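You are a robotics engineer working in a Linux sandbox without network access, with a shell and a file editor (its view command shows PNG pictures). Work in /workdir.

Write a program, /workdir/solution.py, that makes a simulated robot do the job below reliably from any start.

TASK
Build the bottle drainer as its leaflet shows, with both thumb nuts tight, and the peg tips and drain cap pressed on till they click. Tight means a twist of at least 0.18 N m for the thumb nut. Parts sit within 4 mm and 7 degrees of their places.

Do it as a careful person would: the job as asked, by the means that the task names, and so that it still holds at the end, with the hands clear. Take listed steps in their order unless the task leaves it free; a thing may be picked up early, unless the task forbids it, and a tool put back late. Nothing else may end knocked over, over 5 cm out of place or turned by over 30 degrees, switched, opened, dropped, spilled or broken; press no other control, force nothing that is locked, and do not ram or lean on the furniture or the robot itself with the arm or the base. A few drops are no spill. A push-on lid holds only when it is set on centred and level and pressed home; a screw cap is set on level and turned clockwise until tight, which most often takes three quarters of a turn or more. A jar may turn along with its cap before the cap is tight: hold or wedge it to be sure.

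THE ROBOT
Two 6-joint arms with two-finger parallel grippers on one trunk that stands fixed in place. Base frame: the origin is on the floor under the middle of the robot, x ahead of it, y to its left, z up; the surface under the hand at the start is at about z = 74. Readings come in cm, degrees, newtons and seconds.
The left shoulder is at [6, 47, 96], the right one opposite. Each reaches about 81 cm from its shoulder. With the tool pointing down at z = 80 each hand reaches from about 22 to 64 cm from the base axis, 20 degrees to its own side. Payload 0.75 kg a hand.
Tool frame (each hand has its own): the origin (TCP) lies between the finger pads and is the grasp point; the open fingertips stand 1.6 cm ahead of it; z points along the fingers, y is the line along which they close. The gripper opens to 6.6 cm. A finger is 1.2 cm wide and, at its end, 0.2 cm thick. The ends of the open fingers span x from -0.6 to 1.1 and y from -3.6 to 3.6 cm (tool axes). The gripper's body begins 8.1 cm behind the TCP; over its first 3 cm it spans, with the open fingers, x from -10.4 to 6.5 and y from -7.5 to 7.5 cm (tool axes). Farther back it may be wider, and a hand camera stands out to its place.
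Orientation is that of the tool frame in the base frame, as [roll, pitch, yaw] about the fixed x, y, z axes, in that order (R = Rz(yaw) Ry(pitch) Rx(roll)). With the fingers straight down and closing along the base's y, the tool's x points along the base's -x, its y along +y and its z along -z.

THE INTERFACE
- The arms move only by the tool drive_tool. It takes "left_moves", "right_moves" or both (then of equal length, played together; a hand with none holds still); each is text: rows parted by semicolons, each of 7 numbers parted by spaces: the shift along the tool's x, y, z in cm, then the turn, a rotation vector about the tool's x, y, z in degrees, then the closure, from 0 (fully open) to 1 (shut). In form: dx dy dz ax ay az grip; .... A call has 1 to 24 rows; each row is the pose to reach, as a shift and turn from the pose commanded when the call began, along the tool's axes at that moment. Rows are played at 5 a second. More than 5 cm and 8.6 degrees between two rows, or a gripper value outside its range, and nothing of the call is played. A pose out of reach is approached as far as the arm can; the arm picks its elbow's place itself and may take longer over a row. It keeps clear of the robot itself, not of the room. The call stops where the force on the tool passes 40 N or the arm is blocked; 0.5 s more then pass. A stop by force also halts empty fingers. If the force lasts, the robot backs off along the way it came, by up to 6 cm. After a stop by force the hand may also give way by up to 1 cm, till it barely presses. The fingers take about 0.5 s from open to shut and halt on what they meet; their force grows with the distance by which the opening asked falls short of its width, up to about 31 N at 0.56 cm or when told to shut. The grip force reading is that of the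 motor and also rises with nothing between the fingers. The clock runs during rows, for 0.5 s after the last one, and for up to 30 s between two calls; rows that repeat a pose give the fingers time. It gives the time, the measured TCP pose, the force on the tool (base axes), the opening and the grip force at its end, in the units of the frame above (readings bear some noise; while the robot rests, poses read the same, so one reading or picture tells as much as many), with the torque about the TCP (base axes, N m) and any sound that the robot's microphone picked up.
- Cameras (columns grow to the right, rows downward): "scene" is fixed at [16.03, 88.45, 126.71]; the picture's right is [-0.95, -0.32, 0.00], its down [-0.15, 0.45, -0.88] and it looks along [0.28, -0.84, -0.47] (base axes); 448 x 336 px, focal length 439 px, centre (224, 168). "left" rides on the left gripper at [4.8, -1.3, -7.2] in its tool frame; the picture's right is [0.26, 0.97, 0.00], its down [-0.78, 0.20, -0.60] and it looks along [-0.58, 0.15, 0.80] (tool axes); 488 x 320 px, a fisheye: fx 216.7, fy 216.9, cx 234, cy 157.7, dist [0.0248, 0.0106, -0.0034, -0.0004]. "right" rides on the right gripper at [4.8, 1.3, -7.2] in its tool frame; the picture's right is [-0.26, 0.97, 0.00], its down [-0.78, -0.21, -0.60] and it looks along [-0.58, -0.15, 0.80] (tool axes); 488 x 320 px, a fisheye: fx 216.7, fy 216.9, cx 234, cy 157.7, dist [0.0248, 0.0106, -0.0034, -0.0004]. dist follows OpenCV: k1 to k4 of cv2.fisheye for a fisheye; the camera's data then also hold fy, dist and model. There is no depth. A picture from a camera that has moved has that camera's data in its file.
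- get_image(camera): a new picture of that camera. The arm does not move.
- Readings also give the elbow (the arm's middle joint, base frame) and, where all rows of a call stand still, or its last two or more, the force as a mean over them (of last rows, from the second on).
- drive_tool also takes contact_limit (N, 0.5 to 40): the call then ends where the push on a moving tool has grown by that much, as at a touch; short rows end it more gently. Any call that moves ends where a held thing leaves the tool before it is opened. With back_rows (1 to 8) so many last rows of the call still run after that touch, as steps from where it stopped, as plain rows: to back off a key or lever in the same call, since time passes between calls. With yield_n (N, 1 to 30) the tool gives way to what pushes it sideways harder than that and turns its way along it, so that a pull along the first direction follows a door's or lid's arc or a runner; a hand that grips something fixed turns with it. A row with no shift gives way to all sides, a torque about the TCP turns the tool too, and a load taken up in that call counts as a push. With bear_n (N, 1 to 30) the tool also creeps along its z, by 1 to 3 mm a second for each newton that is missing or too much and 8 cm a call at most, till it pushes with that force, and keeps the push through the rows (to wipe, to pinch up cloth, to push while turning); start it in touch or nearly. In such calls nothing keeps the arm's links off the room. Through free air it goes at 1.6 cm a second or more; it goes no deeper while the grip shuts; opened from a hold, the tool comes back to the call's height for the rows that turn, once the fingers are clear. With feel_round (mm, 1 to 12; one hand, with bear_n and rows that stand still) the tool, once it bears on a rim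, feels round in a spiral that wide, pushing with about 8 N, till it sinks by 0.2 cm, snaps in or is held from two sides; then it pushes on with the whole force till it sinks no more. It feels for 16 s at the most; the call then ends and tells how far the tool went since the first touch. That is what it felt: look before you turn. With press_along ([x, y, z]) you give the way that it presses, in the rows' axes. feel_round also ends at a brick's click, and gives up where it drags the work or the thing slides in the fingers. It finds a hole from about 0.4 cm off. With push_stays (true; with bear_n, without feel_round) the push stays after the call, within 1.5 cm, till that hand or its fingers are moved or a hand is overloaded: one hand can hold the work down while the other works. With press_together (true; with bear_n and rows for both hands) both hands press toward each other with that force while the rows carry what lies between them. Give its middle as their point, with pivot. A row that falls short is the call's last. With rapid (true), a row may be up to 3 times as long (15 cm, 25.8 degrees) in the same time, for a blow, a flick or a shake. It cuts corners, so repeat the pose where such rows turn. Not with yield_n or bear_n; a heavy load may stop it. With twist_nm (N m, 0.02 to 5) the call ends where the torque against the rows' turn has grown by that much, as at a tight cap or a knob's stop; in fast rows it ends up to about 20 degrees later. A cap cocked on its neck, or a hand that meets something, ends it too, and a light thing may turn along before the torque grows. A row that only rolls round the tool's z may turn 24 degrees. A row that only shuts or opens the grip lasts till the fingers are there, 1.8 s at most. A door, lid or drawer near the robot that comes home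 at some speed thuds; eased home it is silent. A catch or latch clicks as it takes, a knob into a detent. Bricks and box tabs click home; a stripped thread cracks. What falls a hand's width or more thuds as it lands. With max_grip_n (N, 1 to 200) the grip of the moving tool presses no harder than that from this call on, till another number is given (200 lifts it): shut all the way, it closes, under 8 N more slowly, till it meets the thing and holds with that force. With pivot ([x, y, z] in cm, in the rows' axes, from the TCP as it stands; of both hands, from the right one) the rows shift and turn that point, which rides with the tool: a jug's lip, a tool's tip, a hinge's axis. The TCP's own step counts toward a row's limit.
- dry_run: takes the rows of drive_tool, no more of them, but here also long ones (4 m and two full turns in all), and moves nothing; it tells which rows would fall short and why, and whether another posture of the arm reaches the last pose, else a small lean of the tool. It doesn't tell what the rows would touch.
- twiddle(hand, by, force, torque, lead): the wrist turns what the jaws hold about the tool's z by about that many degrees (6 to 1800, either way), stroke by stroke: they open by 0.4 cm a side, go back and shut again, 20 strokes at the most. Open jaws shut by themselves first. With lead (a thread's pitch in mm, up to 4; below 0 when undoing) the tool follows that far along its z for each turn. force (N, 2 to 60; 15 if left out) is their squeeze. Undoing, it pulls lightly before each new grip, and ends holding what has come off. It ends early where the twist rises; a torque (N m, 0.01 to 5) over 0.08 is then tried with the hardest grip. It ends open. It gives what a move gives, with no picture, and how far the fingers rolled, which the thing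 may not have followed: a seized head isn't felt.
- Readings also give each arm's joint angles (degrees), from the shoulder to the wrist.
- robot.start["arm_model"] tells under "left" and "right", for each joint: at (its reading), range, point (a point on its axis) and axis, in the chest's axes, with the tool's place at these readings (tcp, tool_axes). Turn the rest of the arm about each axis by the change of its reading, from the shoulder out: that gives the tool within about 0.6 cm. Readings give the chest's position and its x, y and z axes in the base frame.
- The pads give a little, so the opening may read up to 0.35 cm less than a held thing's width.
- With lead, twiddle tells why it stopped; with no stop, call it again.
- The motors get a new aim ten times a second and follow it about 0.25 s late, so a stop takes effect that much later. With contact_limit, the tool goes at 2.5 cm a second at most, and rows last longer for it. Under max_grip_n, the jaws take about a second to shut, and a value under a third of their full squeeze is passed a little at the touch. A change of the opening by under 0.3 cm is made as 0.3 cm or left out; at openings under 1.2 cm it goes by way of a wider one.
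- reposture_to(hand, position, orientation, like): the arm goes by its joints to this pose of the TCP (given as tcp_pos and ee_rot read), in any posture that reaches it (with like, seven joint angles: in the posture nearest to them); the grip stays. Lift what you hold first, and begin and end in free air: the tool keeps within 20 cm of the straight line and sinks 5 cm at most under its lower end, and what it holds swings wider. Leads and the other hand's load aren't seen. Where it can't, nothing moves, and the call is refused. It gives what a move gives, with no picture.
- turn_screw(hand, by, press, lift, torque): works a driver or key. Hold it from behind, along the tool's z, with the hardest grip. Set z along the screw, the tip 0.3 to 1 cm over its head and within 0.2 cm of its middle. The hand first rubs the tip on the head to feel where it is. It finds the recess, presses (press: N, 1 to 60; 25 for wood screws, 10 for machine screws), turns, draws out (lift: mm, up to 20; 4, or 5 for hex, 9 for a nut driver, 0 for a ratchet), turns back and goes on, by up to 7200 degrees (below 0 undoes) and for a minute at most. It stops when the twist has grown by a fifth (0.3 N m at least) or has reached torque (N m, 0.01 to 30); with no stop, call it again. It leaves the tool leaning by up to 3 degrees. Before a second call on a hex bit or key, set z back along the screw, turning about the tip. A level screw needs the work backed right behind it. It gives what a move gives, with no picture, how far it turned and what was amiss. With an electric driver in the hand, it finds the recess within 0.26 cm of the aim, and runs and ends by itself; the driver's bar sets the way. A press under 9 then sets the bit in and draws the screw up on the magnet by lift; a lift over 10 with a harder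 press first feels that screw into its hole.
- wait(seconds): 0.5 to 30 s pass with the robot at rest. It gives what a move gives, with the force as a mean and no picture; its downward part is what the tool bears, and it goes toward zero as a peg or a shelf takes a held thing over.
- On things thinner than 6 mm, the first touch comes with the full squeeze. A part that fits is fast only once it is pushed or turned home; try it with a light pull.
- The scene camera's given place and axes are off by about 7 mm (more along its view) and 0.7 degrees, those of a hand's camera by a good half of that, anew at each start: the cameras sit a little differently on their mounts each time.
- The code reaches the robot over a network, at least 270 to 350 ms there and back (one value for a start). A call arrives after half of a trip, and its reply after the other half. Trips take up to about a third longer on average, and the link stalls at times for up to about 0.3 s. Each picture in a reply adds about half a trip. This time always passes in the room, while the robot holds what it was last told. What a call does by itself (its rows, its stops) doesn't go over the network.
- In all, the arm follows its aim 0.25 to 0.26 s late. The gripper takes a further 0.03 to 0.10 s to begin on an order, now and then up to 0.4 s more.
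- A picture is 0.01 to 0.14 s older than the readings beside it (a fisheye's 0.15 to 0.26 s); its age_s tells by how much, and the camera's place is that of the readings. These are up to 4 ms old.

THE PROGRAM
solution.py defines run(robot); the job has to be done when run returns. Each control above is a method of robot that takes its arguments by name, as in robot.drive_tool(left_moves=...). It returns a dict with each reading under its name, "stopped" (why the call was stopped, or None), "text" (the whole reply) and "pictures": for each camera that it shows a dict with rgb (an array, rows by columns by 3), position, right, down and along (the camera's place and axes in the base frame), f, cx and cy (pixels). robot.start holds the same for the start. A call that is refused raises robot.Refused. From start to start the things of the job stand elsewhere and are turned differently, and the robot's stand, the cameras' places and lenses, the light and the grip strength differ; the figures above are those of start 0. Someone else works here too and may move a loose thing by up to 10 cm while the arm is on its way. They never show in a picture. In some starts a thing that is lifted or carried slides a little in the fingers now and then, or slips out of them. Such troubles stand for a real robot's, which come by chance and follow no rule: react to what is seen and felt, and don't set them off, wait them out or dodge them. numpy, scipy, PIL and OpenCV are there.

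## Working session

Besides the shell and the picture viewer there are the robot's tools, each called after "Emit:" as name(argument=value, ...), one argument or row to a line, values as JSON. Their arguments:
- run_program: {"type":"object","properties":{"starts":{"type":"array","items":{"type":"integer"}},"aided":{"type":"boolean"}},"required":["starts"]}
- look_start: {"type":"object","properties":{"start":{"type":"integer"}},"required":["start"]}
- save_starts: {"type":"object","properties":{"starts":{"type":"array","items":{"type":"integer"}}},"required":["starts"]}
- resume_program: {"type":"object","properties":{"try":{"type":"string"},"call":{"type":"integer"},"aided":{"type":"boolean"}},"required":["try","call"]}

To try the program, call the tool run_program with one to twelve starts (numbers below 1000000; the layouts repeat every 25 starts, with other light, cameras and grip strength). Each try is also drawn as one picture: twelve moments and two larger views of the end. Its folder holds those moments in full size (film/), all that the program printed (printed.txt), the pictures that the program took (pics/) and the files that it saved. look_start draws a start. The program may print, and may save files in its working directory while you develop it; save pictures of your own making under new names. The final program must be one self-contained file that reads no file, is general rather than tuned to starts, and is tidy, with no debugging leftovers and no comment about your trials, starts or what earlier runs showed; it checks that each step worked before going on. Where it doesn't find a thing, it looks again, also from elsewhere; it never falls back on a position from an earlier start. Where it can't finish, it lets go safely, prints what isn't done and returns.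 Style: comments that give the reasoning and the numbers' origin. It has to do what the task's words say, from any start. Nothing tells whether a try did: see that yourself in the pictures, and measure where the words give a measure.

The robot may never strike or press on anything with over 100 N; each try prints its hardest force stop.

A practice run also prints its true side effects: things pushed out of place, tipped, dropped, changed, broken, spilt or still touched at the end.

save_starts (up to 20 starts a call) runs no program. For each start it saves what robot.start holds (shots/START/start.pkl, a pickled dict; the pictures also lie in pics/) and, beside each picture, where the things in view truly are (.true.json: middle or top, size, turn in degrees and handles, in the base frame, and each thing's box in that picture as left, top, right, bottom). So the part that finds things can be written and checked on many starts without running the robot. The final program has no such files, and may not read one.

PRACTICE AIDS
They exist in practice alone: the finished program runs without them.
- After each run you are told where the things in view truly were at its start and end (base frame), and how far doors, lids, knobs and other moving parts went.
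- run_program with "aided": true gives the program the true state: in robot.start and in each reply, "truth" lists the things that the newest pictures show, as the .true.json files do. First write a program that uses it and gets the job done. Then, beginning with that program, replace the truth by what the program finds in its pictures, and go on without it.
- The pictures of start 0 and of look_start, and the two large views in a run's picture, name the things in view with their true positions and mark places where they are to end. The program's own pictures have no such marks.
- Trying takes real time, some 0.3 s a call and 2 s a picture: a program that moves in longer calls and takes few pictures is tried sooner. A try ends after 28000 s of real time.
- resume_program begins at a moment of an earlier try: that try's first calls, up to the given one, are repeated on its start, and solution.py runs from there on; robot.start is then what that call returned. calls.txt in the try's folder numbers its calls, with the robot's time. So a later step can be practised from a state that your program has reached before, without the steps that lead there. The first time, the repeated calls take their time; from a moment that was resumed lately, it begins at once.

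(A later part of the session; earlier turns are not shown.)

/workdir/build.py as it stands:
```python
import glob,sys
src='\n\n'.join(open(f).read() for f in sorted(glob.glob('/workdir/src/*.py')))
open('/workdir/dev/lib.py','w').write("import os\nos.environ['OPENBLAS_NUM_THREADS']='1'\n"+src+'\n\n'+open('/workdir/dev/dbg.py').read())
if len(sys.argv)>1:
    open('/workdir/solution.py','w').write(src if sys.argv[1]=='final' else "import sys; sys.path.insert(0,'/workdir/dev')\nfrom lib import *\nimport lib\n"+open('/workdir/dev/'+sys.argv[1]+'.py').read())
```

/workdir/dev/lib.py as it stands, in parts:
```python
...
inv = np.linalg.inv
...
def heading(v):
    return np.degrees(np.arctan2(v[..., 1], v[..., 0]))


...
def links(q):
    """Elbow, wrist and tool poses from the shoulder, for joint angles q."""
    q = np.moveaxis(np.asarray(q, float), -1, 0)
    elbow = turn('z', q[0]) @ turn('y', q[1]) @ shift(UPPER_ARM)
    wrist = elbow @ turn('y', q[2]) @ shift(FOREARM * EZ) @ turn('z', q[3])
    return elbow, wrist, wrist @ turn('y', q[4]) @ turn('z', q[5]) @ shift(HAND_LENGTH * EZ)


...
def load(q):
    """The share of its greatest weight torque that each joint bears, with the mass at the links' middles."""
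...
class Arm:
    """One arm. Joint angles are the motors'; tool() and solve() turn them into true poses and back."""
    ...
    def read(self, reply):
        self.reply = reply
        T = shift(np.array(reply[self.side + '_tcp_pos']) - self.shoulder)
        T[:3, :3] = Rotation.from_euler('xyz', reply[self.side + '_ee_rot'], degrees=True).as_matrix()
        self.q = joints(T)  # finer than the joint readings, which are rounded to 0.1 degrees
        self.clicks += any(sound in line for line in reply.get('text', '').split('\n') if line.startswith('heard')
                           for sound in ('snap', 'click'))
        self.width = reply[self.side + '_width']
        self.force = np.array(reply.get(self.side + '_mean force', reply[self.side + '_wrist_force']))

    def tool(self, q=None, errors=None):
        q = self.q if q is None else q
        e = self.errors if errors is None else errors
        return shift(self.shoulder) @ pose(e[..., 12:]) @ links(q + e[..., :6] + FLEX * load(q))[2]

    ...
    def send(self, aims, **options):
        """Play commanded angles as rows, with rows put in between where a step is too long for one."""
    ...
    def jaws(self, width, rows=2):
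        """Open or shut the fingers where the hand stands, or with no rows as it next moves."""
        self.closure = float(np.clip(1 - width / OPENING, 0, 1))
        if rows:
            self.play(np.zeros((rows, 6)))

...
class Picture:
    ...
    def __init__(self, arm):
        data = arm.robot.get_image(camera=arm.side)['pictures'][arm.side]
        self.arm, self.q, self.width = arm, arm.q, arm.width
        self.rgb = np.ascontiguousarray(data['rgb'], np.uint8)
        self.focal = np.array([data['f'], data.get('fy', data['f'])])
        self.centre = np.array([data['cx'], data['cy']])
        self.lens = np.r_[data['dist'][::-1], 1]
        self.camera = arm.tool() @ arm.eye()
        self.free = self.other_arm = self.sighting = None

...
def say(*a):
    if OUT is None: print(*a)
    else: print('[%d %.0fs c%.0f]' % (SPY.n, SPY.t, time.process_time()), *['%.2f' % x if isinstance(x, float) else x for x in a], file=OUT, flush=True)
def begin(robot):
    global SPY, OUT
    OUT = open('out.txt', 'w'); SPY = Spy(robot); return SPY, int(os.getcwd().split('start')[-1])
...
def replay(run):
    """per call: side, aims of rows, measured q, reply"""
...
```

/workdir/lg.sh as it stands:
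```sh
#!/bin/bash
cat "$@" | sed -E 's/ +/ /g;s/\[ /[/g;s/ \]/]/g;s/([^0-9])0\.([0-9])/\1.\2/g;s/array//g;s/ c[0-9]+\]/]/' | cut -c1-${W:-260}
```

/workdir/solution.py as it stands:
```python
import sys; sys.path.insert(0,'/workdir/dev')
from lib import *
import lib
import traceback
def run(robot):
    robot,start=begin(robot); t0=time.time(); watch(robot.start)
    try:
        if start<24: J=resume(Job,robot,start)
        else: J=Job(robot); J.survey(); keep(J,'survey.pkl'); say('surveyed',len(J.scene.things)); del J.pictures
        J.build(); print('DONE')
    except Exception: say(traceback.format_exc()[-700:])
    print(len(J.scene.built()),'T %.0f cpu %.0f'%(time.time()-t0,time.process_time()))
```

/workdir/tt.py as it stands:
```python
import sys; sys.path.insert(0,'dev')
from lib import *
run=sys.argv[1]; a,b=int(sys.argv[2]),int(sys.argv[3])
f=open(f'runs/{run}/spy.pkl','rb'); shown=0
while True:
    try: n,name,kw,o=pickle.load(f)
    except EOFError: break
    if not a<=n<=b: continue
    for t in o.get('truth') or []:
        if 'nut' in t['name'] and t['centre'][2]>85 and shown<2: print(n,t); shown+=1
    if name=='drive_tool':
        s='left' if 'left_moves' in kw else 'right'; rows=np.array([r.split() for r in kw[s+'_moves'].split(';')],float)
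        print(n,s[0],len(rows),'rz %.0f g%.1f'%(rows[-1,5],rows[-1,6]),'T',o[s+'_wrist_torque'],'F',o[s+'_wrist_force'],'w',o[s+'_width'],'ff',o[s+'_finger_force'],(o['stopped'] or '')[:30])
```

```bash
cd /workdir && python tt.py 012_start31 470 506 | cut -c1-420; echo; python tt.py 012_start31 380 408 | cut -c1-200
```

```text
470 l 2 rz 0 g0.4 T [0.09, 0.34, 0.03] F [4.0, -1.8, 4.3] w 3.67 ff 0.1 
471 l 2 rz 0 g1.0 T [0.09, 0.3, 0.03] F [6.3, -4.5, 8.2] w 2.66 ff 32.8 
472 l 23 rz 110 g1.0 T [0.18, 0.29, 0.01] F [8.7, -6.9, -0.5] w 2.66 ff 33.5 
473 l 22 rz 110 g1.0 T [-0.23, -0.17, 0.06] F [-14.1, 8.6, -2.4] w 2.66 ff 32.6 
474 l 22 rz 110 g1.0 T [-0.22, -0.19, 0.09] F [-15.4, 9.6, -0.6] w 2.66 ff 33.2 
475 l 2 rz 0 g0.4 T [0.14, 0.04, 0.03] F [-6.9, 4.4, 0.0] w 3.67 ff 0.1 
476 l 23 rz -167 g0.4 T [0.06, 0.08, -0.02] F [11.8, -7.0, -0.6] w 3.67 ff 0.1 
477 l 22 rz -162 g0.4 T [-0.01, -0.19, -0.05] F [-9.5, 5.4, -0.8] w 3.67 ff 0.1 
479 l 3 rz 0 g0.4 T [0.26, 0.3, -0.03] F [2.6, -1.4, 5.3] w 3.67 ff 0.1 
480 l 2 rz 0 g1.0 T [0.16, 0.32, -0.02] F [6.7, -5.0, 9.9] w 2.69 ff 32.6 
481 l 23 rz 110 g1.0 T [0.51, 0.49, 0.06] F [12.0, -9.6, 2.8] w 2.69 ff 32.8 
482 l 22 rz 110 g1.0 T [-0.11, -0.29, 0.03] F [-15.0, 6.9, -1.8] w 2.69 ff 33.4 
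483 l 22 rz 110 g1.0 T [-0.22, -0.17, 0.07] F [-13.9, 8.9, -3.7] w 2.69 ff 32.9 
484 l 2 rz 0 g0.4 T [0.09, 0.26, 0.05] F [0.3, 0.4, 3.3] w 3.67 ff 0.0 
485 l 23 rz -167 g0.4 T [-0.11, -0.09, -0.02] F [5.2, -2.6, -1.9] w 3.67 ff 0.0 
486 l 22 rz -162 g0.4 T [0.1, -0.03, -0.05] F [-7.3, 2.7, -0.7] w 3.67 ff 0.1 
488 l 2 rz 0 g0.4 T [0.19, 0.12, -0.01] F [-0.2, -1.0, 4.6] w 3.67 ff 0.1 
489 l 2 rz 0 g1.0 T [0.17, 0.47, 0.05] F [8.2, -5.5, 12.3] w 2.69 ff 32.8 
490 l 23 rz 110 g1.0 T [-0.28, -0.12, -0.31] F [1.2, 0.4, 1.7] w 2.69 ff 33.2 stopped in row 23 (left hand):
491 l 2 rz 0 g0.4 T [-0.11, -0.3, -0.07] F [-8.7, 5.2, -2.4] w 3.67 ff 0.0 
493 l 16 rz -101 g0.4 T [-0.02, -0.17, -0.05] F [-10.1, 5.2, -1.3] w 3.67 ff 0.1 
495 l 3 rz 0 g0.4 T [0.16, 0.14, -0.03] F [4.2, -2.8, 3.2] w 3.67 ff 0.0 
496 l 2 rz 0 g1.0 T [0.22, 0.25, -0.07] F [9.4, -4.2, 7.6] w 2.69 ff 33.2 
497 l 23 rz 110 g1.0 T [-0.03, 0.14, 0.04] F [0.8, -0.2, 0.1] w 0.0 ff 25.8 stopped in row 17 (left hand):
498 l 2 rz 0 g0.4 T [-0.14, -0.28, -0.04] F [-7.8, 4.7, -2.9] w 3.71 ff 0.1 
500 l 13 rz -78 g0.4 T [-0.13, -0.32, -0.08] F [-14.0, 7.1, -2.2] w 3.71 ff 0.0 
502 l 4 rz -1 g0.4 T [0.05, 0.07, 0.0] F [11.0, -6.8, -1.4] w 3.71 ff 0.0 
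503 l 2 rz 0 g1.0 T [0.27, 0.25, -0.06] F [10.8, -8.0, 0.3] w 2.59 ff 32.9 
504 l 23 rz 110 g1.0 T [-0.01, 0.11, -0.01] F [0.8, -0.4, -1.0] w 0.0 ff 25.7 stopped in row 11 (left hand):
505 l 2 rz 0 g0.4 T [-0.1, -0.29, -0.01] F [-1.2, 0.7, -0.1] w 3.71 ff 0.0 

380 l 23 rz 90 g1.0 T [0.0, -0.14, 0.17] F [-10.1, 7.4, 0.2] w 2.66 ff 32.8 
381 l 2 rz 0 g0.4 T [0.24, 0.2, -0.13] F [9.4, -7.4, 3.8] w 3.74 ff 0.1 
382 l 19 rz -90 g0.4 T [-0.26, -0.05, -0.22] F [-13.0, 23.4, -2.5] w 3.74 ff 0.0 
384 l 4 rz -0 g0.4 T [0.21, 0.26, 0.2] F [8.6, -14.5, 3.5] w 3.74 ff 0.0 
385 l 2 rz 0 g1.0 T [0.23, 0.24, 0.17] F [7.0, -13.3, 2.6] w 2.66 ff 32.7 
386 l 23 rz 90 g1.0 T [-0.04, -0.24, 0.76] F [-22.0, 17.6, -0.4] w 2.59 ff 32.9 
387 l 2 rz 0 g0.4 T [-0.01, -0.17, 0.12] F [-10.7, 6.8, -1.1] w 3.67 ff 0.0 
388 l 19 rz -90 g0.4 T [-0.25, -0.05, -0.19] F [-12.8, 24.0, -3.0] w 3.67 ff 0.0 
390 l 4 rz 0 g0.4 T [0.21, 0.24, 0.19] F [5.1, -9.4, 3.4] w 3.67 ff 0.1 
391 l 2 rz 0 g1.0 T [-0.04, -0.04, 0.01] F [-5.1, 7.8, 0.3] w 2.59 ff 32.8 
392 l 23 rz 90 g1.0 T [-0.32, 0.09, -0.44] F [-11.5, 20.6, -3.3] w 2.59 ff 32.8 stopped in row 4 (left hand): 
393 l 2 rz 0 g0.4 T [-0.08, 0.0, -0.09] F [-10.1, 18.5, -3.2] w 3.67 ff 0.0 
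395 l 3 rz -4 g0.4 T [-0.23, -0.05, -0.19] F [-11.5, 23.7, -3.4] w 3.67 ff 0.0 
397 l 3 rz -1 g0.4 T [0.29, 0.12, 0.22] F [13.7, -23.0, 1.6] w 3.67 ff 0.1 
398 l 2 rz 0 g1.0 T [0.41, 0.2, 0.23] F [14.7, -23.4, 3.4] w 2.59 ff 32.9 
399 l 23 rz 90 g1.0 T [-0.17, -0.13, 0.08] F [-1.8, 2.3, -2.1] w 0.0 ff 25.8 stopped in row 19 (left hand):
400 l 2 rz 0 g0.4 T [-0.26, -0.16, 0.14] F [-8.1, 6.6, -2.4] w 3.71 ff 0.0 
402 l 20 rz -73 g0.4 T [-0.3, -0.06, -0.23] F [-13.5, 23.7, -3.5] w 3.71 ff 0.0 
404 l 8 rz 1 g0.4 T [0.25, 0.13, 0.16] F [13.5, -24.9, 1.5] w 3.71 ff 0.1 
405 l 2 rz 0 g1.0 T [0.08, -0.09, -0.05] F [6.5, -11.1, 0.6] w 2.59 ff 33.1 
406 l 23 rz 90 g1.0 T [-0.34, 0.07, -0.25] F [-10.3, 19.3, -3.0] w 2.55 ff 33.3 stopped in row 4 (left hand): 
407 l 2 rz 0 g0.5 T [0.02, 0.12, 0.05] F [-6.3, 9.9, -0.5] w 3.57 ff 0.0 
```

```bash
cd /workdir && cat > dev/e7.py <<'E'
import traceback
def run(robot):
    robot,start=begin(robot)
    run_,n0={31:('012_start31',490),28:('012_start28',480),32:('012_start32',0)}[start]
    R={r[0]:r for r in replay(run_)}
    n,side,aims,q,o=R[n0]
    a=Arm(robot,side); a.aim=aims[0]; a.jaws(0)
    path=np.concatenate([np.linspace(x,y,3)[1:] for x,y in zip(aims[:-1],aims[1:])])
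    d=path[-1]-path[-2]; path=np.r_[path,path[-1]+d*np.arange(1,40)[:,None]]
    T0=a.tool()
    for p in path:
        ok=a.send([p]); r=a.reply
        say('cmd %.1f is %.1f'%(heading((links(p)[2]@inv(links(aims[0])[2]))[:3,0]),heading((a.tool()@inv(T0))[:3,0])),(a.tool()-T0)[:3,3],r[side+'_wrist_torque'],r[side+'_wrist_force'],a.width)
        if not ok: break
E
python build.py e7
```

```text
(no output)
```

Emit:
resume_program(
  try="012_start31",
  call=488,
  aided=true,
)

```text
start 31: the program ran to its end; ended at 1360 s after 86 calls; force stops 1, the hardest at 40 N; side effects: drainer nut0 is still touched; picture: runs/013_start31/film.png
truly, at the start (base frame, cm): drainer base middle [49.3, 13.8, 76.2], turned -89.0 degrees; saucer hoop middle [57.9, 49.6, 78.9], turned 3.0 degrees; bottle peg middle [44.2, -10.4, 80.8], turned -88.0 degrees; saucer hoop middle [58.1, 45.4, 78.9], turned 3.0 degrees; bottle peg middle [44.4, -16.4, 80.8], turned -88.0 degrees; saucer hoop middle [58.4, 41.2, 78.9], turned 3.0 degrees; bottle peg middle [50.2, -10.1, 80.8], turned -88.0 degrees; saucer hoop middle [58.6, 35.9, 78.9], turned 3.0 degrees; bottle peg middle [50.4, -16.1, 80.8], turned -88.0 degrees; square post middle [56.2, -9.9, 82.9], turned -88.0 degrees; square post middle [56.4, -15.9, 82.9], turned -88.0 degrees; cross bar middle [25.3, 9.5, 74.5], turned -87.0 degrees; cutlery box middle [38.3, 37.3, 77.6], turned -71.0 degrees; cutlery divider middle [39.0, 47.4, 79.0], turned -107.0 degrees; peg tip middle [27.4, 47.5, 75.1], turned -139.0 degrees; peg tip middle [29.0, 38.5, 75.1], turned 0.0 degrees
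truly, at the end (base frame, cm): drainer base middle [39.4, 11.3, 76.2], turned -93.0 degrees; saucer hoop middle [57.9, 49.6, 78.9], turned 3.0 degrees; bottle peg middle [44.1, -10.4, 80.8], turned -88.0 degrees; saucer hoop middle [58.1, 45.4, 78.9], turned 3.0 degrees; bottle peg middle [44.3, -16.4, 80.8], turned -88.0 degrees; saucer hoop middle [58.4, 41.2, 78.9], turned 3.0 degrees; bottle peg middle [50.1, -10.2, 80.8], turned -88.0 degrees; saucer hoop middle [58.6, 35.9, 78.9], turned 3.0 degrees; bottle peg middle [50.3, -16.2, 80.8], turned -88.0 degrees; square post middle [47.5, 22.9, 83.5], turned -7.0 degrees; square post middle [46.2, -1.1, 83.5], turned -7.0 degrees; cross bar middle [46.8, 10.9, 90.5], turned -93.0 degrees; cutlery box middle [38.3, 37.3, 77.6], turned -71.0 degrees; cutlery divider middle [39.0, 47.4, 79.0], turned -107.0 degrees; peg tip middle [27.4, 47.5, 75.1], turned -139.0 degrees; peg tip middle [29.0, 38.5, 75.1], turned 0.0 degrees
```

```bash
cd /workdir; W=120 ./lg.sh runs/013_start31/out.txt | awk 'NR<24 && NR%4==0 || NR>=24' | cut -d']' -f2- | head -70
```

```text
 cmd -5.6 is -4.8 [-.04 0. -0.] [.06, .39, .09] [16.1, -9.5, 3.8] 2.69
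 cmd -15.6 is -14.7 [-.13 -.05 .05] [-.31, -.15, .07] [2.9, -.8, -4.6] 2.69
 cmd -25.6 is -24.6 [-.14 -.04 .08] [-.2, .0, .1] [4.3, -2.8, -3.2] 2.69
 cmd -35.6 is -34.8 [-.09 -.04 .04] [.18, .45, .1] [15.5, -9.0, 2.9] 2.69
 cmd -45.6 is -44.5 [-.14 -.05 .05] [-.08, .24, .09] [9.6, -6.4, -1.0] 2.69
 cmd -55.6 is -54.6 [-.16 -.06 .05] [-.15, .04, .08] [4.2, -1.7, -4.5] 2.69
 cmd -58.1 is -57.6 [-.16 -.05 .04] [.24, .34, .08] [11.4, -7.0, .5] 2.69
 cmd -60.6 is -59.8 [-.14 -.05 .04] [.21, .54, .1] [14.4, -9.2, 2.3] 2.69
 cmd -63.1 is -62.0 [-.21 -.05 .02] [-.23, -.07, .03] [1.9, -.7, -4.9] 2.69
 cmd -65.6 is -64.9 [-.19 -.06 .02] [.23, .5, .19] [14.8, -9.3, 2.8] 2.69
 cmd -68.1 is -67.1 [-.18 -.05 .02] [.19, .67, .17] [14.0, -9.7, 3.1] 2.69
 cmd -70.6 is -69.8 [-.18 -.06 .02] [.25, .53, .18] [14.8, -8.9, 2.6] 2.69
 cmd -73.1 is -72.1 [-.17 -.06 .02] [.22, .47, .17] [13.1, -8.1, 1.6] 2.69
 cmd -75.6 is -74.7 [-.16 -.06 .02] [.25, .48, .23] [13.1, -9.4, 2.1] 2.69
 cmd -78.1 is -77.1 [-.15 -.05 .01] [.25, .44, .24] [13.5, -9.6, 2.6] 2.69
 cmd -80.6 is -79.6 [-.17 -.04 .01] [.22, .33, .22] [11.4, -8.7, .8] 2.69
 cmd -83.1 is -82.0 [-.17 -.04 .01] [.23, .43, .29] [13.3, -9.8, 3.2] 2.69
 cmd -85.6 is -84.2 [-.17 -.04 .01] [.26, .47, .29] [12.9, -10.0, 2.2] 2.69
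 cmd -88.0 is -86.6 [-.16 -.04 .01] [.26, .48, .29] [13.7, -9.0, 3.1] 2.69
 cmd -90.5 is -88.9 [-.16 -.04 .01] [.25, .41, .33] [13.3, -9.4, 1.8] 2.69
 cmd -92.9 is -91.2 [-.15 -.04 .01] [.34, .44, .37] [12.9, -8.9, 1.7] 2.69
 cmd -95.3 is -93.7 [-.19 -.02 .01] [.4, .32, .35] [13.3, -10.8, 2.2] 2.69
 cmd -97.8 is -96.3 [-.2 -.02 .01] [.46, .38, .39] [13.8, -11.1, 2.1] 2.69
 cmd -100.3 is -98.6 [-.2 -.01 .01] [.42, .38, .43] [13.1, -10.8, 2.5] 2.69
 cmd -102.8 is -100.9 [-.19 0. -0.] [.44, .43, .46] [13.0, -10.2, 2.4] 2.69
 cmd -105.3 is -103.1 [-.17 .03 -0.] [.14, .15, .44] [9.7, -8.8, -1.3] 2.69
 cmd -107.8 is -105.9 [-.17 .05 .01] [.24, .21, .44] [9.1, -8.1, -.5] 2.69
 cmd -110.3 is -108.2 [-.12 .08 -0.] [.06, .06, .41] [11.1, -8.7, -.1] 2.69
 cmd -112.8 is -110.9 [-.13 .08 .01] [.03, .03, .39] [5.2, -4.0, -2.6] 2.69
 cmd -115.3 is -113.6 [-.05 .1 0.] [.29, .29, .34] [13.4, -9.0, 1.6] 2.66
 cmd -117.8 is -116.2 [-.07 .1 0.] [.29, .27, .33] [13.3, -8.3, 1.9] 2.66
 cmd -120.2 is -118.9 [-.07 .1 0.] [.07, .06, .24] [6.6, -5.6, -2.9] 2.62
 cmd -122.7 is -121.9 [-.05 .12 0.] [.24, .29, .18] [15.7, -10.3, 2.0] 2.62
 cmd -125.2 is -124.2 [-.05 .11 0.] [.35, .27, .22] [13.8, -10.0, 1.5] 2.59
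 cmd -127.7 is -125.9 [-.09 .09 0.] [-.16, -.3, .29] [1.5, -2.0, -6.2] 2.55
 cmd -130.2 is -128.2 [-.09 .09 .02] [.2, .01, .5] [5.4, -5.7, -3.4] 2.55
 cmd -132.7 is -130.7 [-.03 .1 -.01] [.41, .3, .52] [13.9, -10.0, 1.9] 2.59
 cmd -135.2 is -132.8 [-.04 .09 0.] [.07, .01, .52] [12.6, -7.9, -1.4] 2.59
 cmd -137.7 is -135.2 [-.04 .09 0.] [.04, .39, .65] [10.5, -7.5, -.2] 2.59
 cmd -140.2 is -137.5 [-.05 .08 0.] [.11, .19, .58] [10.9, -6.6, .2] 2.59
 cmd -142.7 is -139.6 [-.03 .08 0.] [-.08, .15, .63] [11.1, -7.0, -.8] 2.59
 cmd -145.2 is -142.2 [-.05 .07 -0.] [.05, .41, .72] [13.9, -9.5, .8] 2.59
 cmd -147.6 is -145.0 [-.07 .07 -0.] [.28, .22, .65] [14.4, -9.8, 1.3] 2.59
 cmd -150.1 is -146.9 [-.03 .06 -0.] [.19, .26, .71] [15.6, -10.3, .8] 2.62
 cmd -152.6 is -149.9 [-.03 .06 -0.] [.06, .3, .61] [13.6, -9.9, .5] 2.62
 cmd -155.1 is -152.6 [-.06 .05 -0.] [.14, .13, .57] [10.7, -7.2, -1.5] 2.66
 cmd -157.6 is -155.3 [-.05 .01 -.01] [.01, .31, .56] [13.5, -9.6, 1.7] 2.66
 cmd -160.1 is -157.5 [-.05 .01 -.01] [.04, .33, .55] [14.1, -9.0, .5] 2.69
 cmd -162.6 is -160.6 [-.04 -.01 -.01] [.03, .04, .44] [10.3, -8.3, -.8] 2.69
 cmd -165.1 is -163.0 [-.04 -.02 -0.] [-.02, .36, .45] [12.3, -9.7, 1.3] 2.69
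 cmd -167.6 is -165.8 [-.02 -.04 -0.] [.08, .27, .41] [13.1, -9.1, 2.0] 2.69
 cmd -170.0 is -168.4 [-.04 -.04 -0.] [.05, .12, .35] [12.2, -9.7, .0] 2.66
 cmd -172.5 is -171.0 [-.1 -.02 -.01] [.07, .27, .3] [13.8, -10.8, .5] 2.66
 cmd -175.0 is -173.6 [-.09 -.04 -.02] [.06, .3, .27] [13.4, -9.4, 1.1] 2.62
 cmd -177.5 is -176.5 [-.09 -.03 -.02] [.02, .32, .2] [13.5, -8.6, 1.7] 2.62
 cmd 180.0 is -178.5 [-.14 -.01 -.02] [-.11, .45, .24] [14.3, -10.2, .4] 2.59
 cmd 177.5 is 179.4 [-.13 -.01 -.02] [-.07, .06, .36] [8.5, -6.0, -1.7] 2.59
 cmd 175.0 is 177.4 [-.12 .01 -.02] [.06, .32, .59] [11.6, -8.4, .9] 2.59
 cmd 172.5 is 175.8 [-.15 .03 -.03] [-.1, .51, .74] [12.6, -8.7, 1.4] 2.59
 cmd 170.0 is 173.4 [-.19 .07 -.04] [-.01, .43, .71] [11.4, -9.1, 1.9] 2.62
 cmd 167.5 is 170.9 [-.19 .1 -.05] [.04, .52, .7] [11.5, -7.9, 1.3] 2.66
 cmd 165.0 is 168.2 [-.21 .12 -.05] [.04, .48, .64] [11.4, -8.4, 1.2] 2.66
 cmd 162.5 is 164.9 [-.2 .09 -.05] [.08, .42, .53] [12.0, -8.0, .4] 2.69
 cmd 160.0 is 162.5 [-.2 .06 -.04] [.05, .41, .48] [10.5, -7.9, -.3] 2.69
 cmd 157.5 is 159.7 [-.19 .01 -.03] [.04, .44, .43] [10.7, -8.7, -.8] 2.73
 cmd 154.9 is 157.2 [-.2 -.04 -.04] [.01, .4, .41] [11.0, -8.5, -.5] 2.73
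 cmd 152.4 is 154.6 [-.2 -.08 -.03] [.06, .44, .35] [11.5, -9.2, -.6] 2.73
```

```bash
cd /workdir && W=170 ./lg.sh runs/012_start30/out.txt | head -24; echo; W=170 ./lg.sh runs/012_start26/out.txt | grep -A16 "===== square" | sed -n 1,34p
```

```text
[81 196s] surveyed 24
[83 213s] #1 take drain cap base [51] share .61 off [-.08 -.03 -0. 0. 0. -0.]
[86 219s] gripped 2.29 [.09 -.03 -.05 -.06 .04 -.27]
[93 240s] #2 take peg tip base [48] share .53 off [.03 .04 -.01 0. -0. 0.]
[96 246s] gripped 1.70 [.1 -.03 .07 -.08 .03 -.31]
[100 257s] TRUTH peg tip [39.5 24.3 75.1] tilt 1 yaw -48.00 hand 1
[104 268s] #3 take peg tip base [55] share .60 off [-.01 .05 -0. 0. -0. 0.]
[107 274s] gripped 1.70 [.31 -.16 .09 -.08 .48 -.08]
[111 285s] TRUTH peg tip [30.4 25.3 75.1] tilt 1 yaw 136.00 hand 1
[115 296s] #4 take peg tip base [44] share .46 off [-.08 .03 -.01 0. -0. -0.]
[118 302s] gripped 1.70 [.18 .14 0. .29 .17 .2]
[125 318s] #5 take thumb nut base [41] share .69 off [.08 .01 -.01 0. 0. -0.]
[128 324s] gripped 2.70 [.1 .12 .11 -.05 .09 .11]
[135 345s] TRUTH drainer base [48.8 3.5 76.2] tilt 0 yaw -96.00 hand 7
[139 351s] TROUBLE slide_base the base was not gripped
[159 408s] looked again [58.35 5.06 74.] []
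[164 420s] TROUBLE slide_base the base was not gripped
[183 473s] looked again [58.35 5.06 74.] []
[188 485s] TROUBLE slide_base the base was not gripped
[207 539s] looked again [58.35 5.06 74.] []
[212 551s] TROUBLE slide_base the base was not gripped
[231 604s] looked again [58.35 5.06 74.] []
[236 616s] TROUBLE slide_base the base was not gripped
[236 616s] Traceback (most recent call last):

[140 339s] ===== square post R55s+L45 5.38
[142 360s] #6 take square post base [-100] share .58 off [-.13 .05 -.02 .52 -.04 -.18]
[145 366s] gripped .43 [.04 -.08 .01 .17 .07 -.1]
[150 381s] #7 take square post base [66] share .79 off [.03 -.1 .02 -.62 -.64 -1.21]
[153 386s] gripped 1.11 [-.02 -0. -.05 .09 .08 -.15]
[160 399s] #8 sight square post base [55, 44] share .64 unsure .047 off [.3 -.01 .4 .09 -.15 .43] foot [.02 -.09 -.49]
[163 406s] in [-.03 .07 2.23] entry 3.40
[165 410s] press 8 [-.08 -.01 -.26]
[170 415s] #9 done square post base [53, 40] share .70 [-.05 .01 -.13 -.02 .07 1.92] true (([-.07, -.14, -0.]), 0)
[170 415s] ===== square post R35 1.69
[173 423s] #10 take square post base [-100] share .73 off [0. .05 -.01 .05 -.5 -.88]
[176 429s] gripped 1.11 [-.01 -.02 -.01 .19 .17 -.23]
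[178 434s] TRUTH bottle peg [48.8 -14.4 80.9] tilt 1 yaw -77.00 hand 17
[178 434s] TRUTH bottle peg [48.5 -20.3 80.9] tilt 4 yaw -78.00 hand 21
[178 434s] TRUTH bottle peg [54.6 -14.4 80.9] tilt 1 yaw -100.00 hand 16
[178 434s] TRUTH bottle peg [55.3 -31.2 80.6] tilt 11 yaw -45.00 hand 30
[179 436s] TRUTH bottle peg [50.6 -31.8 74.6] tilt 90 yaw 91.00 hand 34
[179 436s] ! ['heard: thud']
[182 442s] #11 sight square post base [-100, 54] share .65 unsure .081 off [-.04 .05 .44 1.1 -1.33 .42] foot [.57 -.1 -.31]
[185 449s] in [1.01 .69 5.75] entry 3.40
[189 454s] #12 sight square post base [-100, 52] share .66 unsure .072 off [-.09 -.02 -.21 .04 -3.05 1.1] foot [.6 .09 .29]
[192 461s] in [1.16 .66 5.9] entry 3.40
[196 466s] #13 sight square post base [-100, 56] share .69 unsure .068 off [.12 -.01 -.05 .01 -3.94 .66] foot [.69 .06 .07]
[199 473s] in [.99 .64 5.79] entry 3.40
[199 473s] TROUBLE fit the square post did not enter its seat
[204 488s] ===== square post R35 1.38
[210 503s] #14 sight square post base [-100, 54] share .74 unsure .063 off [.24 .01 .25 .71 -2.99 -.46] foot [.54 -.15 -.29]
[213 510s] in [.75 .49 5.62] entry 3.40
[217 515s] #15 sight square post base [-100, 55] share .72 unsure .071 off [.09 -.04 .16 -.83 -3.67 1.31] foot [.77 .25 -.12]
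[220 523s] in [-.06 .04 5.26] entry 3.40
[225 535s] #16 sight square post base [76, 60] share .61 unsure .050 off [.34 .09 -.31 -1.17 -7.19 -.22] foot [1.12 .37 .32]
[228 549s] in [-1.94 -1.08 4.96] entry 3.40
[228 549s] TROUBLE fit the square post did not enter its seat
[234 569s] ===== square post R35 1.04
```

```bash
cd /workdir && cat > th.py <<'E'
# truth history of a thing: th.py run name a b
import sys,pickle,numpy as np
run,nm=sys.argv[1:3]; a,b=(int(x) for x in sys.argv[3:5])
f=open(f'runs/{run}/spy.pkl','rb'); last=None
while True:
    try: n,name,kw,o=pickle.load(f)
    except EOFError: break
    if not a<=n<=b or name=='get_image': continue
    s=[(t['centre'],t['yaw'],t['tilt']) for t in o.get('truth') or [] if nm in t['name']]
    if s!=last: 
        side='left' if 'left_moves' in kw else 'right'
        print(n,'%.0f'%o['t'],side[0],o[side+'_tcp_pos'],str(s).replace(' ',''))
    last=s
E
python th.py 012_start30 'drainer base' 0 145; python th.py 012_start26 'bottle peg' 170 179;  python th.py 012_start26 'square post' 170 186
```

```text
1 2 r [37.55, -18.39, 100.57] [([58.4,5.4,76.2],-95.0,0)]
135 345 l [51.32, 5.71, 82.16] [([48.8,3.5,76.2],-96.0,0)]
171 420 r [58.43, -3.07, 94.75] [([50.8,-14.3,80.8],-85.0,0),([51.3,-20.3,80.8],-85.0,0),([56.8,-13.8,80.8],-85.0,0),([57.3,-19.8,80.8],-85.0,0)]
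177 431 r [62.75, -18.57, 89.06] [([50.8,-14.3,80.8],-85.0,0),([51.2,-20.3,80.8],-85.0,0),([56.7,-13.8,80.8],-85.0,0),([57.2,-19.8,80.8],-85.0,0)]
178 434 r [56.08, -4.59, 93.43] [([48.8,-14.4,80.9],-77.0,1),([48.5,-20.3,80.9],-78.0,4),([54.6,-14.4,80.9],-100.0,1),([55.3,-31.2,80.6],-45.0,11)]
179 436 r [56.36, -4.32, 93.4] [([48.7,-14.4,80.8],-78.0,0),([48.8,-20.4,80.8],-78.0,0),([54.6,-14.3,80.8],-100.0,0),([50.6,-31.8,74.6],91.0,90)]
171 420 r [58.43, -3.07, 94.75] [([56.8,18.8,83.5],0.0,0),([63.3,-19.3,82.9],-85.0,0)]
176 429 r [62.76, -18.38, 86.47] [([56.8,18.8,83.5],0.0,0),([63.3,-19.2,82.9],-87.0,0)]
177 431 r [62.75, -18.57, 89.06] [([56.8,18.8,83.5],0.0,0),([63.2,-19.4,83.0],-88.0,0)]
178 434 r [56.08, -4.59, 93.43] [([56.8,19.0,83.5],0.0,0),([57.1,-5.0,86.9],-90.0,6)]
179 436 r [56.36, -4.32, 93.4] [([56.8,19.0,83.5],0.0,0),([57.3,-4.9,86.9],-90.0,5)]
183 444 r [55.88, -4.73, 93.32] [([56.8,19.0,83.5],0.0,0),([57.0,-5.1,86.9],-89.0,7)]
184 446 r [55.77, -4.62, 93.28] [([56.8,19.0,83.5],0.0,0),([56.9,-5.0,86.9],-89.0,8)]
185 449 r [56.06, -4.33, 93.25] [([56.8,19.0,83.5],0.0,0),([57.2,-4.9,86.9],-88.0,6)]
186 452 r [56.19, -4.56, 93.27] [([56.8,19.0,83.5],0.0,0),([57.2,-5.0,86.9],-89.0,6)]
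```

```bash
cd /workdir && W=170 ./lg.sh runs/012_start34/out.txt | grep -A22 "===== square post R55s" | sed -n 1,22p; echo;  W=170 ./lg.sh runs/012_start27/out.txt | grep -v "stroke\| nut thumb" | grep -A100 "===== square" | cut -c1-150 | head -42
```

```text
[126 315s] ===== square post R55s 3.72
[128 321s] #6 take square post base [-100] share .70 off [-.03 .06 -0. -.15 .37 -.13]
[131 327s] gripped .43 [-.22 .1 -.21 -.07 -.07 .12]
[141 354s] #7 sight square post base [-100, 55] share .69 unsure .099 off [.23 .01 .21 -.01 -.59 -.56] foot [.21 .12 -.3]
[144 361s] in [.1 .2 2.97] entry 3.40
[148 365s] #8 sight square post base [-100, 55] share .64 unsure .110 off [.07 .02 -.12 -.61 -.77 -.45] foot [.02 .09 .02]
[150 368s] #9 sight square post base [-100, 55, 57] share .62 unsure .098 off [.06 .01 -.09 -.77 -.79 -.57] foot [.05 .12 .01]
[153 375s] in [.5 .7 3.16] entry 3.40
[157 380s] #10 sight square post base [-100, 56] share .55 unsure .102 off [-.09 .1 .1 -.52 -.22 .51] foot [-.17 .33 .02]
[159 382s] #11 sight square post base [-100, 56, 55] share .61 unsure .082 off [-.21 .08 -.01 -1.03 -.8 .47] foot [-.15 .5 .18]
[162 389s] in [.25 .72 3.36] entry 3.40
[162 389s] TROUBLE fit the square post did not enter its seat
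[167 404s] ===== square post R55s 2.07
[173 420s] #12 sight square post base [-100, 56] share .45 unsure .102 off [-.01 .02 .11 -.86 1.93 -.81] foot [-.24 -.41 -.07]
[175 422s] #13 sight square post base [-100, 56, 57] share .54 unsure .084 off [-.01 .02 .13 -.99 1.9 -.89] foot [-.23 -.39 -.08]
[178 429s] in [.35 .55 3.35] entry 3.40
[182 433s] #14 sight square post base [-100, 58] share .56 unsure .097 off [.09 -.13 .16 .78 3.07 -.93] foot [-.03 -.96 -.17]
[185 440s] in [.31 .22 3.] entry 3.40
[189 445s] #15 sight square post base [-100, 56] share .52 unsure .119 off [-.06 -.06 .12 .14 .15 .32] foot [.05 .07 -.02]
[191 447s] #16 sight square post base [-100, 56, 56] share .56 unsure .092 off [-.06 -.01 .08 .68 1.11 -.22] foot [.02 -.29 0.]
[194 454s] in [.18 .31 3.16] entry 3.40
[194 454s] TROUBLE fit the square post did not enter its seat

[149 356s] ===== square post R55s+L45 5.40
[151 378s] #7 take square post base [-100] share .74 off [-.02 .05 -.01 .06 -.53 .1]
[154 384s] gripped .43 [.06 -.07 -.11 .15 .07 -.07]
[160 403s] #8 take square post base [70] share .86 off [.27 .01 -.38 .15 -1.19 1.19]
[163 409s] gripped 1.10 [.2 -.07 -.04 .03 -.05 -.17]
[170 423s] #9 sight square post base [66, 64] share .69 unsure .066 off [.32 .01 .12 -.81 .17 -.47] foot [.06 .17 -.32]
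[173 429s] in [-.05 -.08 2.01] entry 3.40
[175 433s] press 8 [-.11 -.05 -.31]
[180 438s] #10 done square post base [64, 58] share .77 [0. .03 -.1 -.1 .01 .58] true (([-.02, .04, -0.]), 0)
[180 438s] ===== square post R45 2.39
[183 447s] #11 take square post base [-100] share .78 off [-.03 .07 -.01 .22 -.29 -.56]
[186 453s] gripped 1.10 [.17 -.17 -.09 .28 .38 .21]
[192 464s] #12 sight square post base [-100, 69] share .80 unsure .086 off [-.03 .02 .2 -.09 .62 .03] foot [.01 .04 -.12]
[195 470s] in [.01 .13 2.42] entry 3.40
[197 474s] press 8 [-.05 -.01 -.11]
[202 480s] #13 done square post base [-100, 71] share .76 [.02 .22 -.39 .06 .59 -.23] true (([.01, -.06, -0.]), 0)
[202 480s] ===== cross bar R45+L50 6.44
[204 487s] #14 take cross bar base [40] share .73 off [-.28 .12 .01 -0. 0. -.14]
[207 493s] gripped 1.48 [.09 .08 -.02 -.22 0. .06]
[211 500s] #15 take cross bar base [52] share .67 off [-.38 -.08 -.15 -1.3 .21 .24]
[214 506s] gripped 1.48 [.07 -.11 -.01 -.05 0. -.21]
[222 527s] #16 sight cross bar base [64, 69] share .66 unsure .070 off [.32 .18 .16 -1.03 .21 1.71] foot [.23 .08 -.37]
[222 527s] under .77 [.03 .06]
[222 527s] under 0 [0. 0.]
[225 533s] in [.18 .1 1.67] entry 2.00
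[229 538s] #17 sight cross bar base [53, 70] share .48 unsure .077 off [-.11 -.11 -.11 .08 .18 .41] foot [-.12 .02 .14]
[229 538s] under .75 [-.02 .06]
[229 538s] under 0 [0. -0.]
[232 545s] in [-.11 -.01 .24] entry 2.00
[234 547s] press 4 [-.1 .17 -.2]
[239 554s] #18 done cross bar base [49, 74] share .70 [.03 .38 -.63 -3.11 -.76 -1.03] true (([.26, .02, -0.]), 0)
[239 554s] ===== thumb nut L25 2.73
[242 566s] #19 take thumb nut base [62] share .69 off [-.07 -.03 0. -0. 0. -0.]
[245 572s] gripped 2.65 [.16 -.07 -.04 -.19 .34 .1]
[252 587s] #20 sight thumb nut base [72, -100] share .70 unsure .049 off [.01 .02 -.06 -.08 .24 .1] foot [-0. .05 .05]
[252 587s] under .71 [-.03 .09]
[255 594s] in [.33 .11 .63] entry 1.00
[256 599s] range -30.00 100.00
[304 720s] TROUBLE fit the thumb nut is not on its stud
[306 722s] ! ['stopped in row 4 (left hand): the force on the tool passed its limit at 40 N (the readings are from after the stop) (reset)']
[306 722s] ~~~~~~~~^^^^^^^^^^^^^^^^^^^^^^^
 File "/workdir/dev/lib.py", line 1735, in insist
```

```bash
cd /workdir && W=150 ./lg.sh runs/012_start27/out.txt | grep -A22 "range" | tail -12 | head -8; python th.py 012_start27 'drainer base' 256 310 | tail -6; python tt.py 012_start27 294 306 | cut -c1-150; python th.py 012_start34 'square post' 141 163 | cut -c1-120; python th.py 012_start34 'drainer base' 141 163
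```

```text
[292 693s] stroke 130 680 [-.04 .07 .1] .18 2.59
[295 699s] #26 nut thumb nut base [-100] .41 [-0. 0. .4] [51.75 7.96 -92.14]
[299 710s] stroke 130 810 [.25 -.74 -.31] .21 2.02
[302 716s] #27 nut thumb nut base [-100] .16 [.01 0. -.05] [51.75 7.96 -92.14]
[304 720s] TROUBLE fit the thumb nut is not on its stud
[306 722s] ! ['stopped in row 4 (left hand): the force on the tool passed its limit at 40 N (the readings are from after the stop) (reset)']
[306 722s] ~~~~~~~~^^^^^^^^^^^^^^^^^^^^^^^
 File "/workdir/dev/lib.py", line 1735, in insist
256 599 r [32.68, -50.18, 106.05] [([52.0,7.7,76.2],-93.0,0)]
298 706 l [60.05, 19.19, 93.18] [([51.6,7.9,76.2],-91.0,0)]
299 710 l [59.29, 18.6, 92.9] [([51.5,8.0,76.2],-91.0,0)]
304 720 l [60.03, 19.4, 93.86] [([51.6,7.9,76.2],-91.0,0)]
294 l 19 rz -117 g0.4 T [-0.26, -0.17, -0.17] F [-18.8, 15.1, -3.0] w 3.71 ff 0.1 
296 l 3 rz 0 g0.4 T [0.07, 0.18, 0.05] F [12.2, -7.1, 1.1] w 3.71 ff 0.1 
297 l 2 rz 0 g1.0 T [-0.11, -0.3, -0.1] F [-4.1, 3.2, 0.1] w 2.57 ff 29.4 
298 l 14 rz 58 g1.0 T [0.32, -0.06, 0.3] F [22.2, -12.8, -1.3] w 2.12 ff 29.2 
299 l 13 rz 58 g1.0 T [-0.04, -0.22, 0.21] F [-25.4, 5.0, -7.7] w 2.02 ff 29.6 
300 l 2 rz 0 g0.4 T [0.02, 0.36, -0.09] F [12.2, -4.5, 3.0] w 3.71 ff 0.1 
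301 l 19 rz -117 g0.4 T [-0.25, -0.23, -0.2] F [-19.3, 14.9, -3.9] w 3.73 ff 0.3 
303 l 3 rz 0 g0.4 T [-0.15, -0.21, -0.13] F [-15.1, 12.4, -1.9] w 3.73 ff 0.7 
304 l 2 rz 0 g1.0 T [-0.01, 0.3, 0.04] F [1.3, 1.9, 4.8] w 2.38 ff 28.8 
305 l 2 rz 0 g1.0 T [0.0, 0.31, 0.08] F [0.4, 2.4, 5.1] w 2.38 ff 28.7 
306 l 23 rz 37 g1.0 T [-0.06, 0.1, -0.14] F [-21.0, 17.0, -4.8] w 2.36 ff 29.6 stopped in row 4 (left hand): 
142 356 r [50.47, 11.36, 95.99] [([51.1,11.2,87.5],-9.0,1),([52.9,-33.1,82.9],-110.0,0)]
143 358 r [50.14, 11.51, 95.57] [([50.8,11.3,87.1],-9.0,0),([52.9,-33.1,82.9],-110.0,0)]
144 361 r [50.11, 11.63, 95.14] [([50.8,11.5,86.7],-9.0,1),([52.9,-33.1,82.9],-110.0,0)]
145 363 r [50.11, 11.56, 95.94] [([50.7,11.4,87.4],-10.0,0),([52.9,-33.1,82.9],-110.0,0)]
147 365 l [51.45, 20.9, 87.51] [([50.7,11.4,87.6],-10.0,0),([52.9,-33.1,82.9],-110.0,0)]
149 368 l [51.55, 20.84, 87.54] [([50.8,11.4,87.8],-10.0,0),([52.9,-33.1,82.9],-110.0,0)]
151 370 r [50.12, 11.6, 96.62] [([50.7,11.3,88.1],-11.0,0),([52.9,-33.1,82.9],-110.0,0)]
152 372 r [50.13, 11.73, 95.9] [([50.7,11.5,87.4],-11.0,0),([52.9,-33.1,82.9],-110.0,0)]
153 375 r [50.47, 11.75, 95.32] [([50.9,11.5,86.9],-11.0,2),([52.9,-33.1,82.9],-110.0,0)]
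154 377 r [50.15, 11.62, 96.73] [([50.7,11.3,88.3],-11.0,1),([52.9,-33.1,82.9],-110.0,0)]
156 380 l [51.62, 20.96, 88.32] [([50.7,11.4,88.4],-11.0,1),([52.9,-33.1,82.9],-110.0,0)]
158 382 l [51.69, 20.96, 88.45] [([50.7,11.4,88.5],-11.0,1),([52.9,-33.1,82.9],-110.0,0)]
160 385 r [50.34, 11.42, 95.77] [([50.9,11.0,87.3],-12.0,2),([52.9,-33.1,82.9],-110.0,0)]
161 386 r [50.24, 11.46, 95.66] [([50.9,11.0,87.1],-12.0,2),([52.9,-33.1,82.9],-110.0,0)]
162 389 r [50.21, 11.77, 95.37] [([50.8,11.2,86.9],-12.0,2),([52.9,-33.1,82.9],-110.0,0)]
163 390 l [51.78, 20.96, 88.71] [([50.8,11.2,86.9],-13.0,2),([52.9,-33.1,82.9],-110.0,0)]
142 356 r [50.47, 11.36, 95.99] [([43.7,-0.5,76.2],-89.0,0)]
```

```bash
cd /workdir && W=150 ./lg.sh runs/012_start33/out.txt | grep -A30 "===== thumb" | head -16; python th.py 012_start33 'drainer base' 200 300 | tail -3; cat t3.py; python - <<'E'
import pickle
f=open('/workdir/runs/012_start33/spy.pkl','rb'); L=[]
try:
    while 1: L.append(pickle.load(f))
except EOFError: pass
for n,name,kw,o in L[-7:]: print(n,name,list(kw)[0],o.get('left_tcp_pos'),o.get('left_joint angles'),o.get('left_width'),o.get('right_tcp_pos'))
E
```

```text
[222 520s] ===== thumb nut R25+L5 2.67
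[225 532s] #17 take thumb nut base [-100] share .77 off [.13 -.02 .01 -0. 0. 0.]
[228 537s] gripped 2.69 [.1 .04 -.01 -.04 .15 .14]
[240 577s] #18 take thumb nut base [-100] share .46 off [-.18 .08 0. 0. -0. -0.]
[243 582s] gripped 2.66 [-.1 -.07 -.09 .02 -.08 0.]
[244 584s] TROUBLE fit no free way for the left arm
[245 586s] way for the left arm

During handling of the above exception, another exception occurred:

Traceback (most recent call last):
 File "solution.py", line 10, in run
 J.build(); print('DONE')
 ~~~~~~~^^
 File "/workdir/dev/lib.py", line 1760, in build
 self.insist(self.fit, kind, place)
200 476 l [30.06, 9.01, 81.03] [([46.2,2.7,76.2],96.0,0)]
# offline run of the job's planning, with ways, on the saved surveys
import sys; sys.path.insert(0,'dev')
import lib,traceback
from lib import *
lib.say=lambda *a: None
class Dry(Job):
    def snap(s,arm,lost=False): 
        p=Picture.__new__(Picture); p.camera=arm.tool()@arm.eye(); return p
    def settle(s,p): pass
    def sight_in(s,arm,place):
        kind=arm.held.kind; feet=FEET.get(kind,((0,0,0),))
        s.observe(s.other(arm),np.concatenate([apply(shift(-d*EZ)@arm.part(),feet) for d in (.4,.8)]),[s.snap(arm)],arm.pieces(arm.solve(s.tool_at(arm,place,0))),but=[arm.held]); return place
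    def click(s,*a): pass
    def look_again(s,near): pass
    def screw(s,arm,seat):
        s.travel(s.other(arm),s.home(s.other(arm))); yaws=np.arange(-330,331,5.); q=arm.solve(s.tool_at(arm,seat,.3,yaws))
        b=yaws[(arm.slack(q)<1)|(s.clearance(arm,q,s.obstacles(arm,[arm.held]),3.7)<.1)]; out.append('r%d'%(b[b>0].min(initial=330)-b[b<0].max(initial=-330)-10))
    def take(s,thing,leg,giver=None):
        leg.arm.w=leg.width-.1; out.append({BASE:'|B'}.get(thing.kind,'' if thing.kind is s.kind else '|'+thing.kind.name.split()[-1][:3]+' ')+'>'*bool(giver)+legs_text([leg])+('_' if leg.end[2,3]<74.1 else '')+(str(leg.end[:2,3].round()) if thing.kind is BASE else '')); s.kind=thing.kind
        Job.take(s,thing,leg,giver)
    def insist(s,step,*a):
        def f(*a):
            try: step(*a)
            except Failed as e:
                if not s.whim: out.append('**%s %s**'%(e,[f.name for f in traceback.extract_tb(e.__traceback__)[1:]])); keep((s.arms,s.scene),'v/fail%d.pkl'%layout)
                raise
        Job.insist(s,f,*a)
def follow(a,path,rest=0):
    if a.slack(np.array(path)).min()<-2.5: raise Failed('slack %.0f'%a.slack(np.array(path)).min())
    a.q=a.goal=path[-1]
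def jaws(a,w,rows=2): a.closure=float(np.clip(1-w/OPENING,0,1)); a.width=min(w or a.w,6.6)
Arm.follow=follow; Arm.jaws=jaws; Arm.play=lambda *a:None; Arm.strain=lambda *a:0
lib.fit_thing=lambda kind,T,*a,**k:(T,1,np.eye(6)*1e-4); lib.trace=lib.true_off=lambda *a:None
for s in eval(sys.argv[1]):
    arms,S,st,sc=pickle.load(open(f'v/survey{s}.pkl','rb')); t0=time.process_time(); layout=s
    P=Dry.__new__(Dry); P.arms=arms; P.scene=sc; P.stands=st; P.whim=0; P.dice=np.random.default_rng(1); P.kind=None
    for a in arms: a.goal=a.q=P.home(a); a.held=a.grasp=None; a.closure=0
    out=['%d: %s %d'%(s,sc.base.pose[:2,3].round(),heading(sc.base.pose[:3,0]))]
    try: P.build()
    except Failed as e: out.append('GAVE UP')
    print(' '.join(out).replace('.',''),'%.0fs'%(time.process_time()-t0),flush=True)
239 drive_tool left_moves [28.46, 8.96, 79.05] [58.5, 34.3, 0.0, 93.8, 2.5, 55.6, -125.2] 4.58 [32.9, -49.81, 105.81]
240 get_image camera None None None None
241 drive_tool left_moves [29.86, 8.84, 77.58] [57.0, 37.4, 0.0, 91.3, 2.6, 55.3, -127.0] 4.58 [32.88, -49.82, 105.82]
242 drive_tool left_moves [31.22, 8.85, 75.84] [55.6, 40.7, 0.0, 89.0, 2.5, 54.5, -128.4] 4.58 [32.87, -49.82, 105.83]
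243 drive_tool left_moves [31.25, 8.83, 75.84] [55.6, 40.7, 0.0, 88.9, 2.5, 54.4, -128.4] 2.66 [32.86, -49.82, 105.83]
244 drive_tool left_moves [31.21, 8.96, 78.82] [55.6, 37.1, 0.0, 88.8, 2.2, 58.4, -127.8] 2.66 [32.86, -49.82, 105.84]
245 drive_tool left_moves [31.29, 8.9, 78.92] [55.6, 37.0, 0.0, 88.7, 2.2, 58.4, -127.8] 2.66 [32.85, -49.82, 105.85]
```

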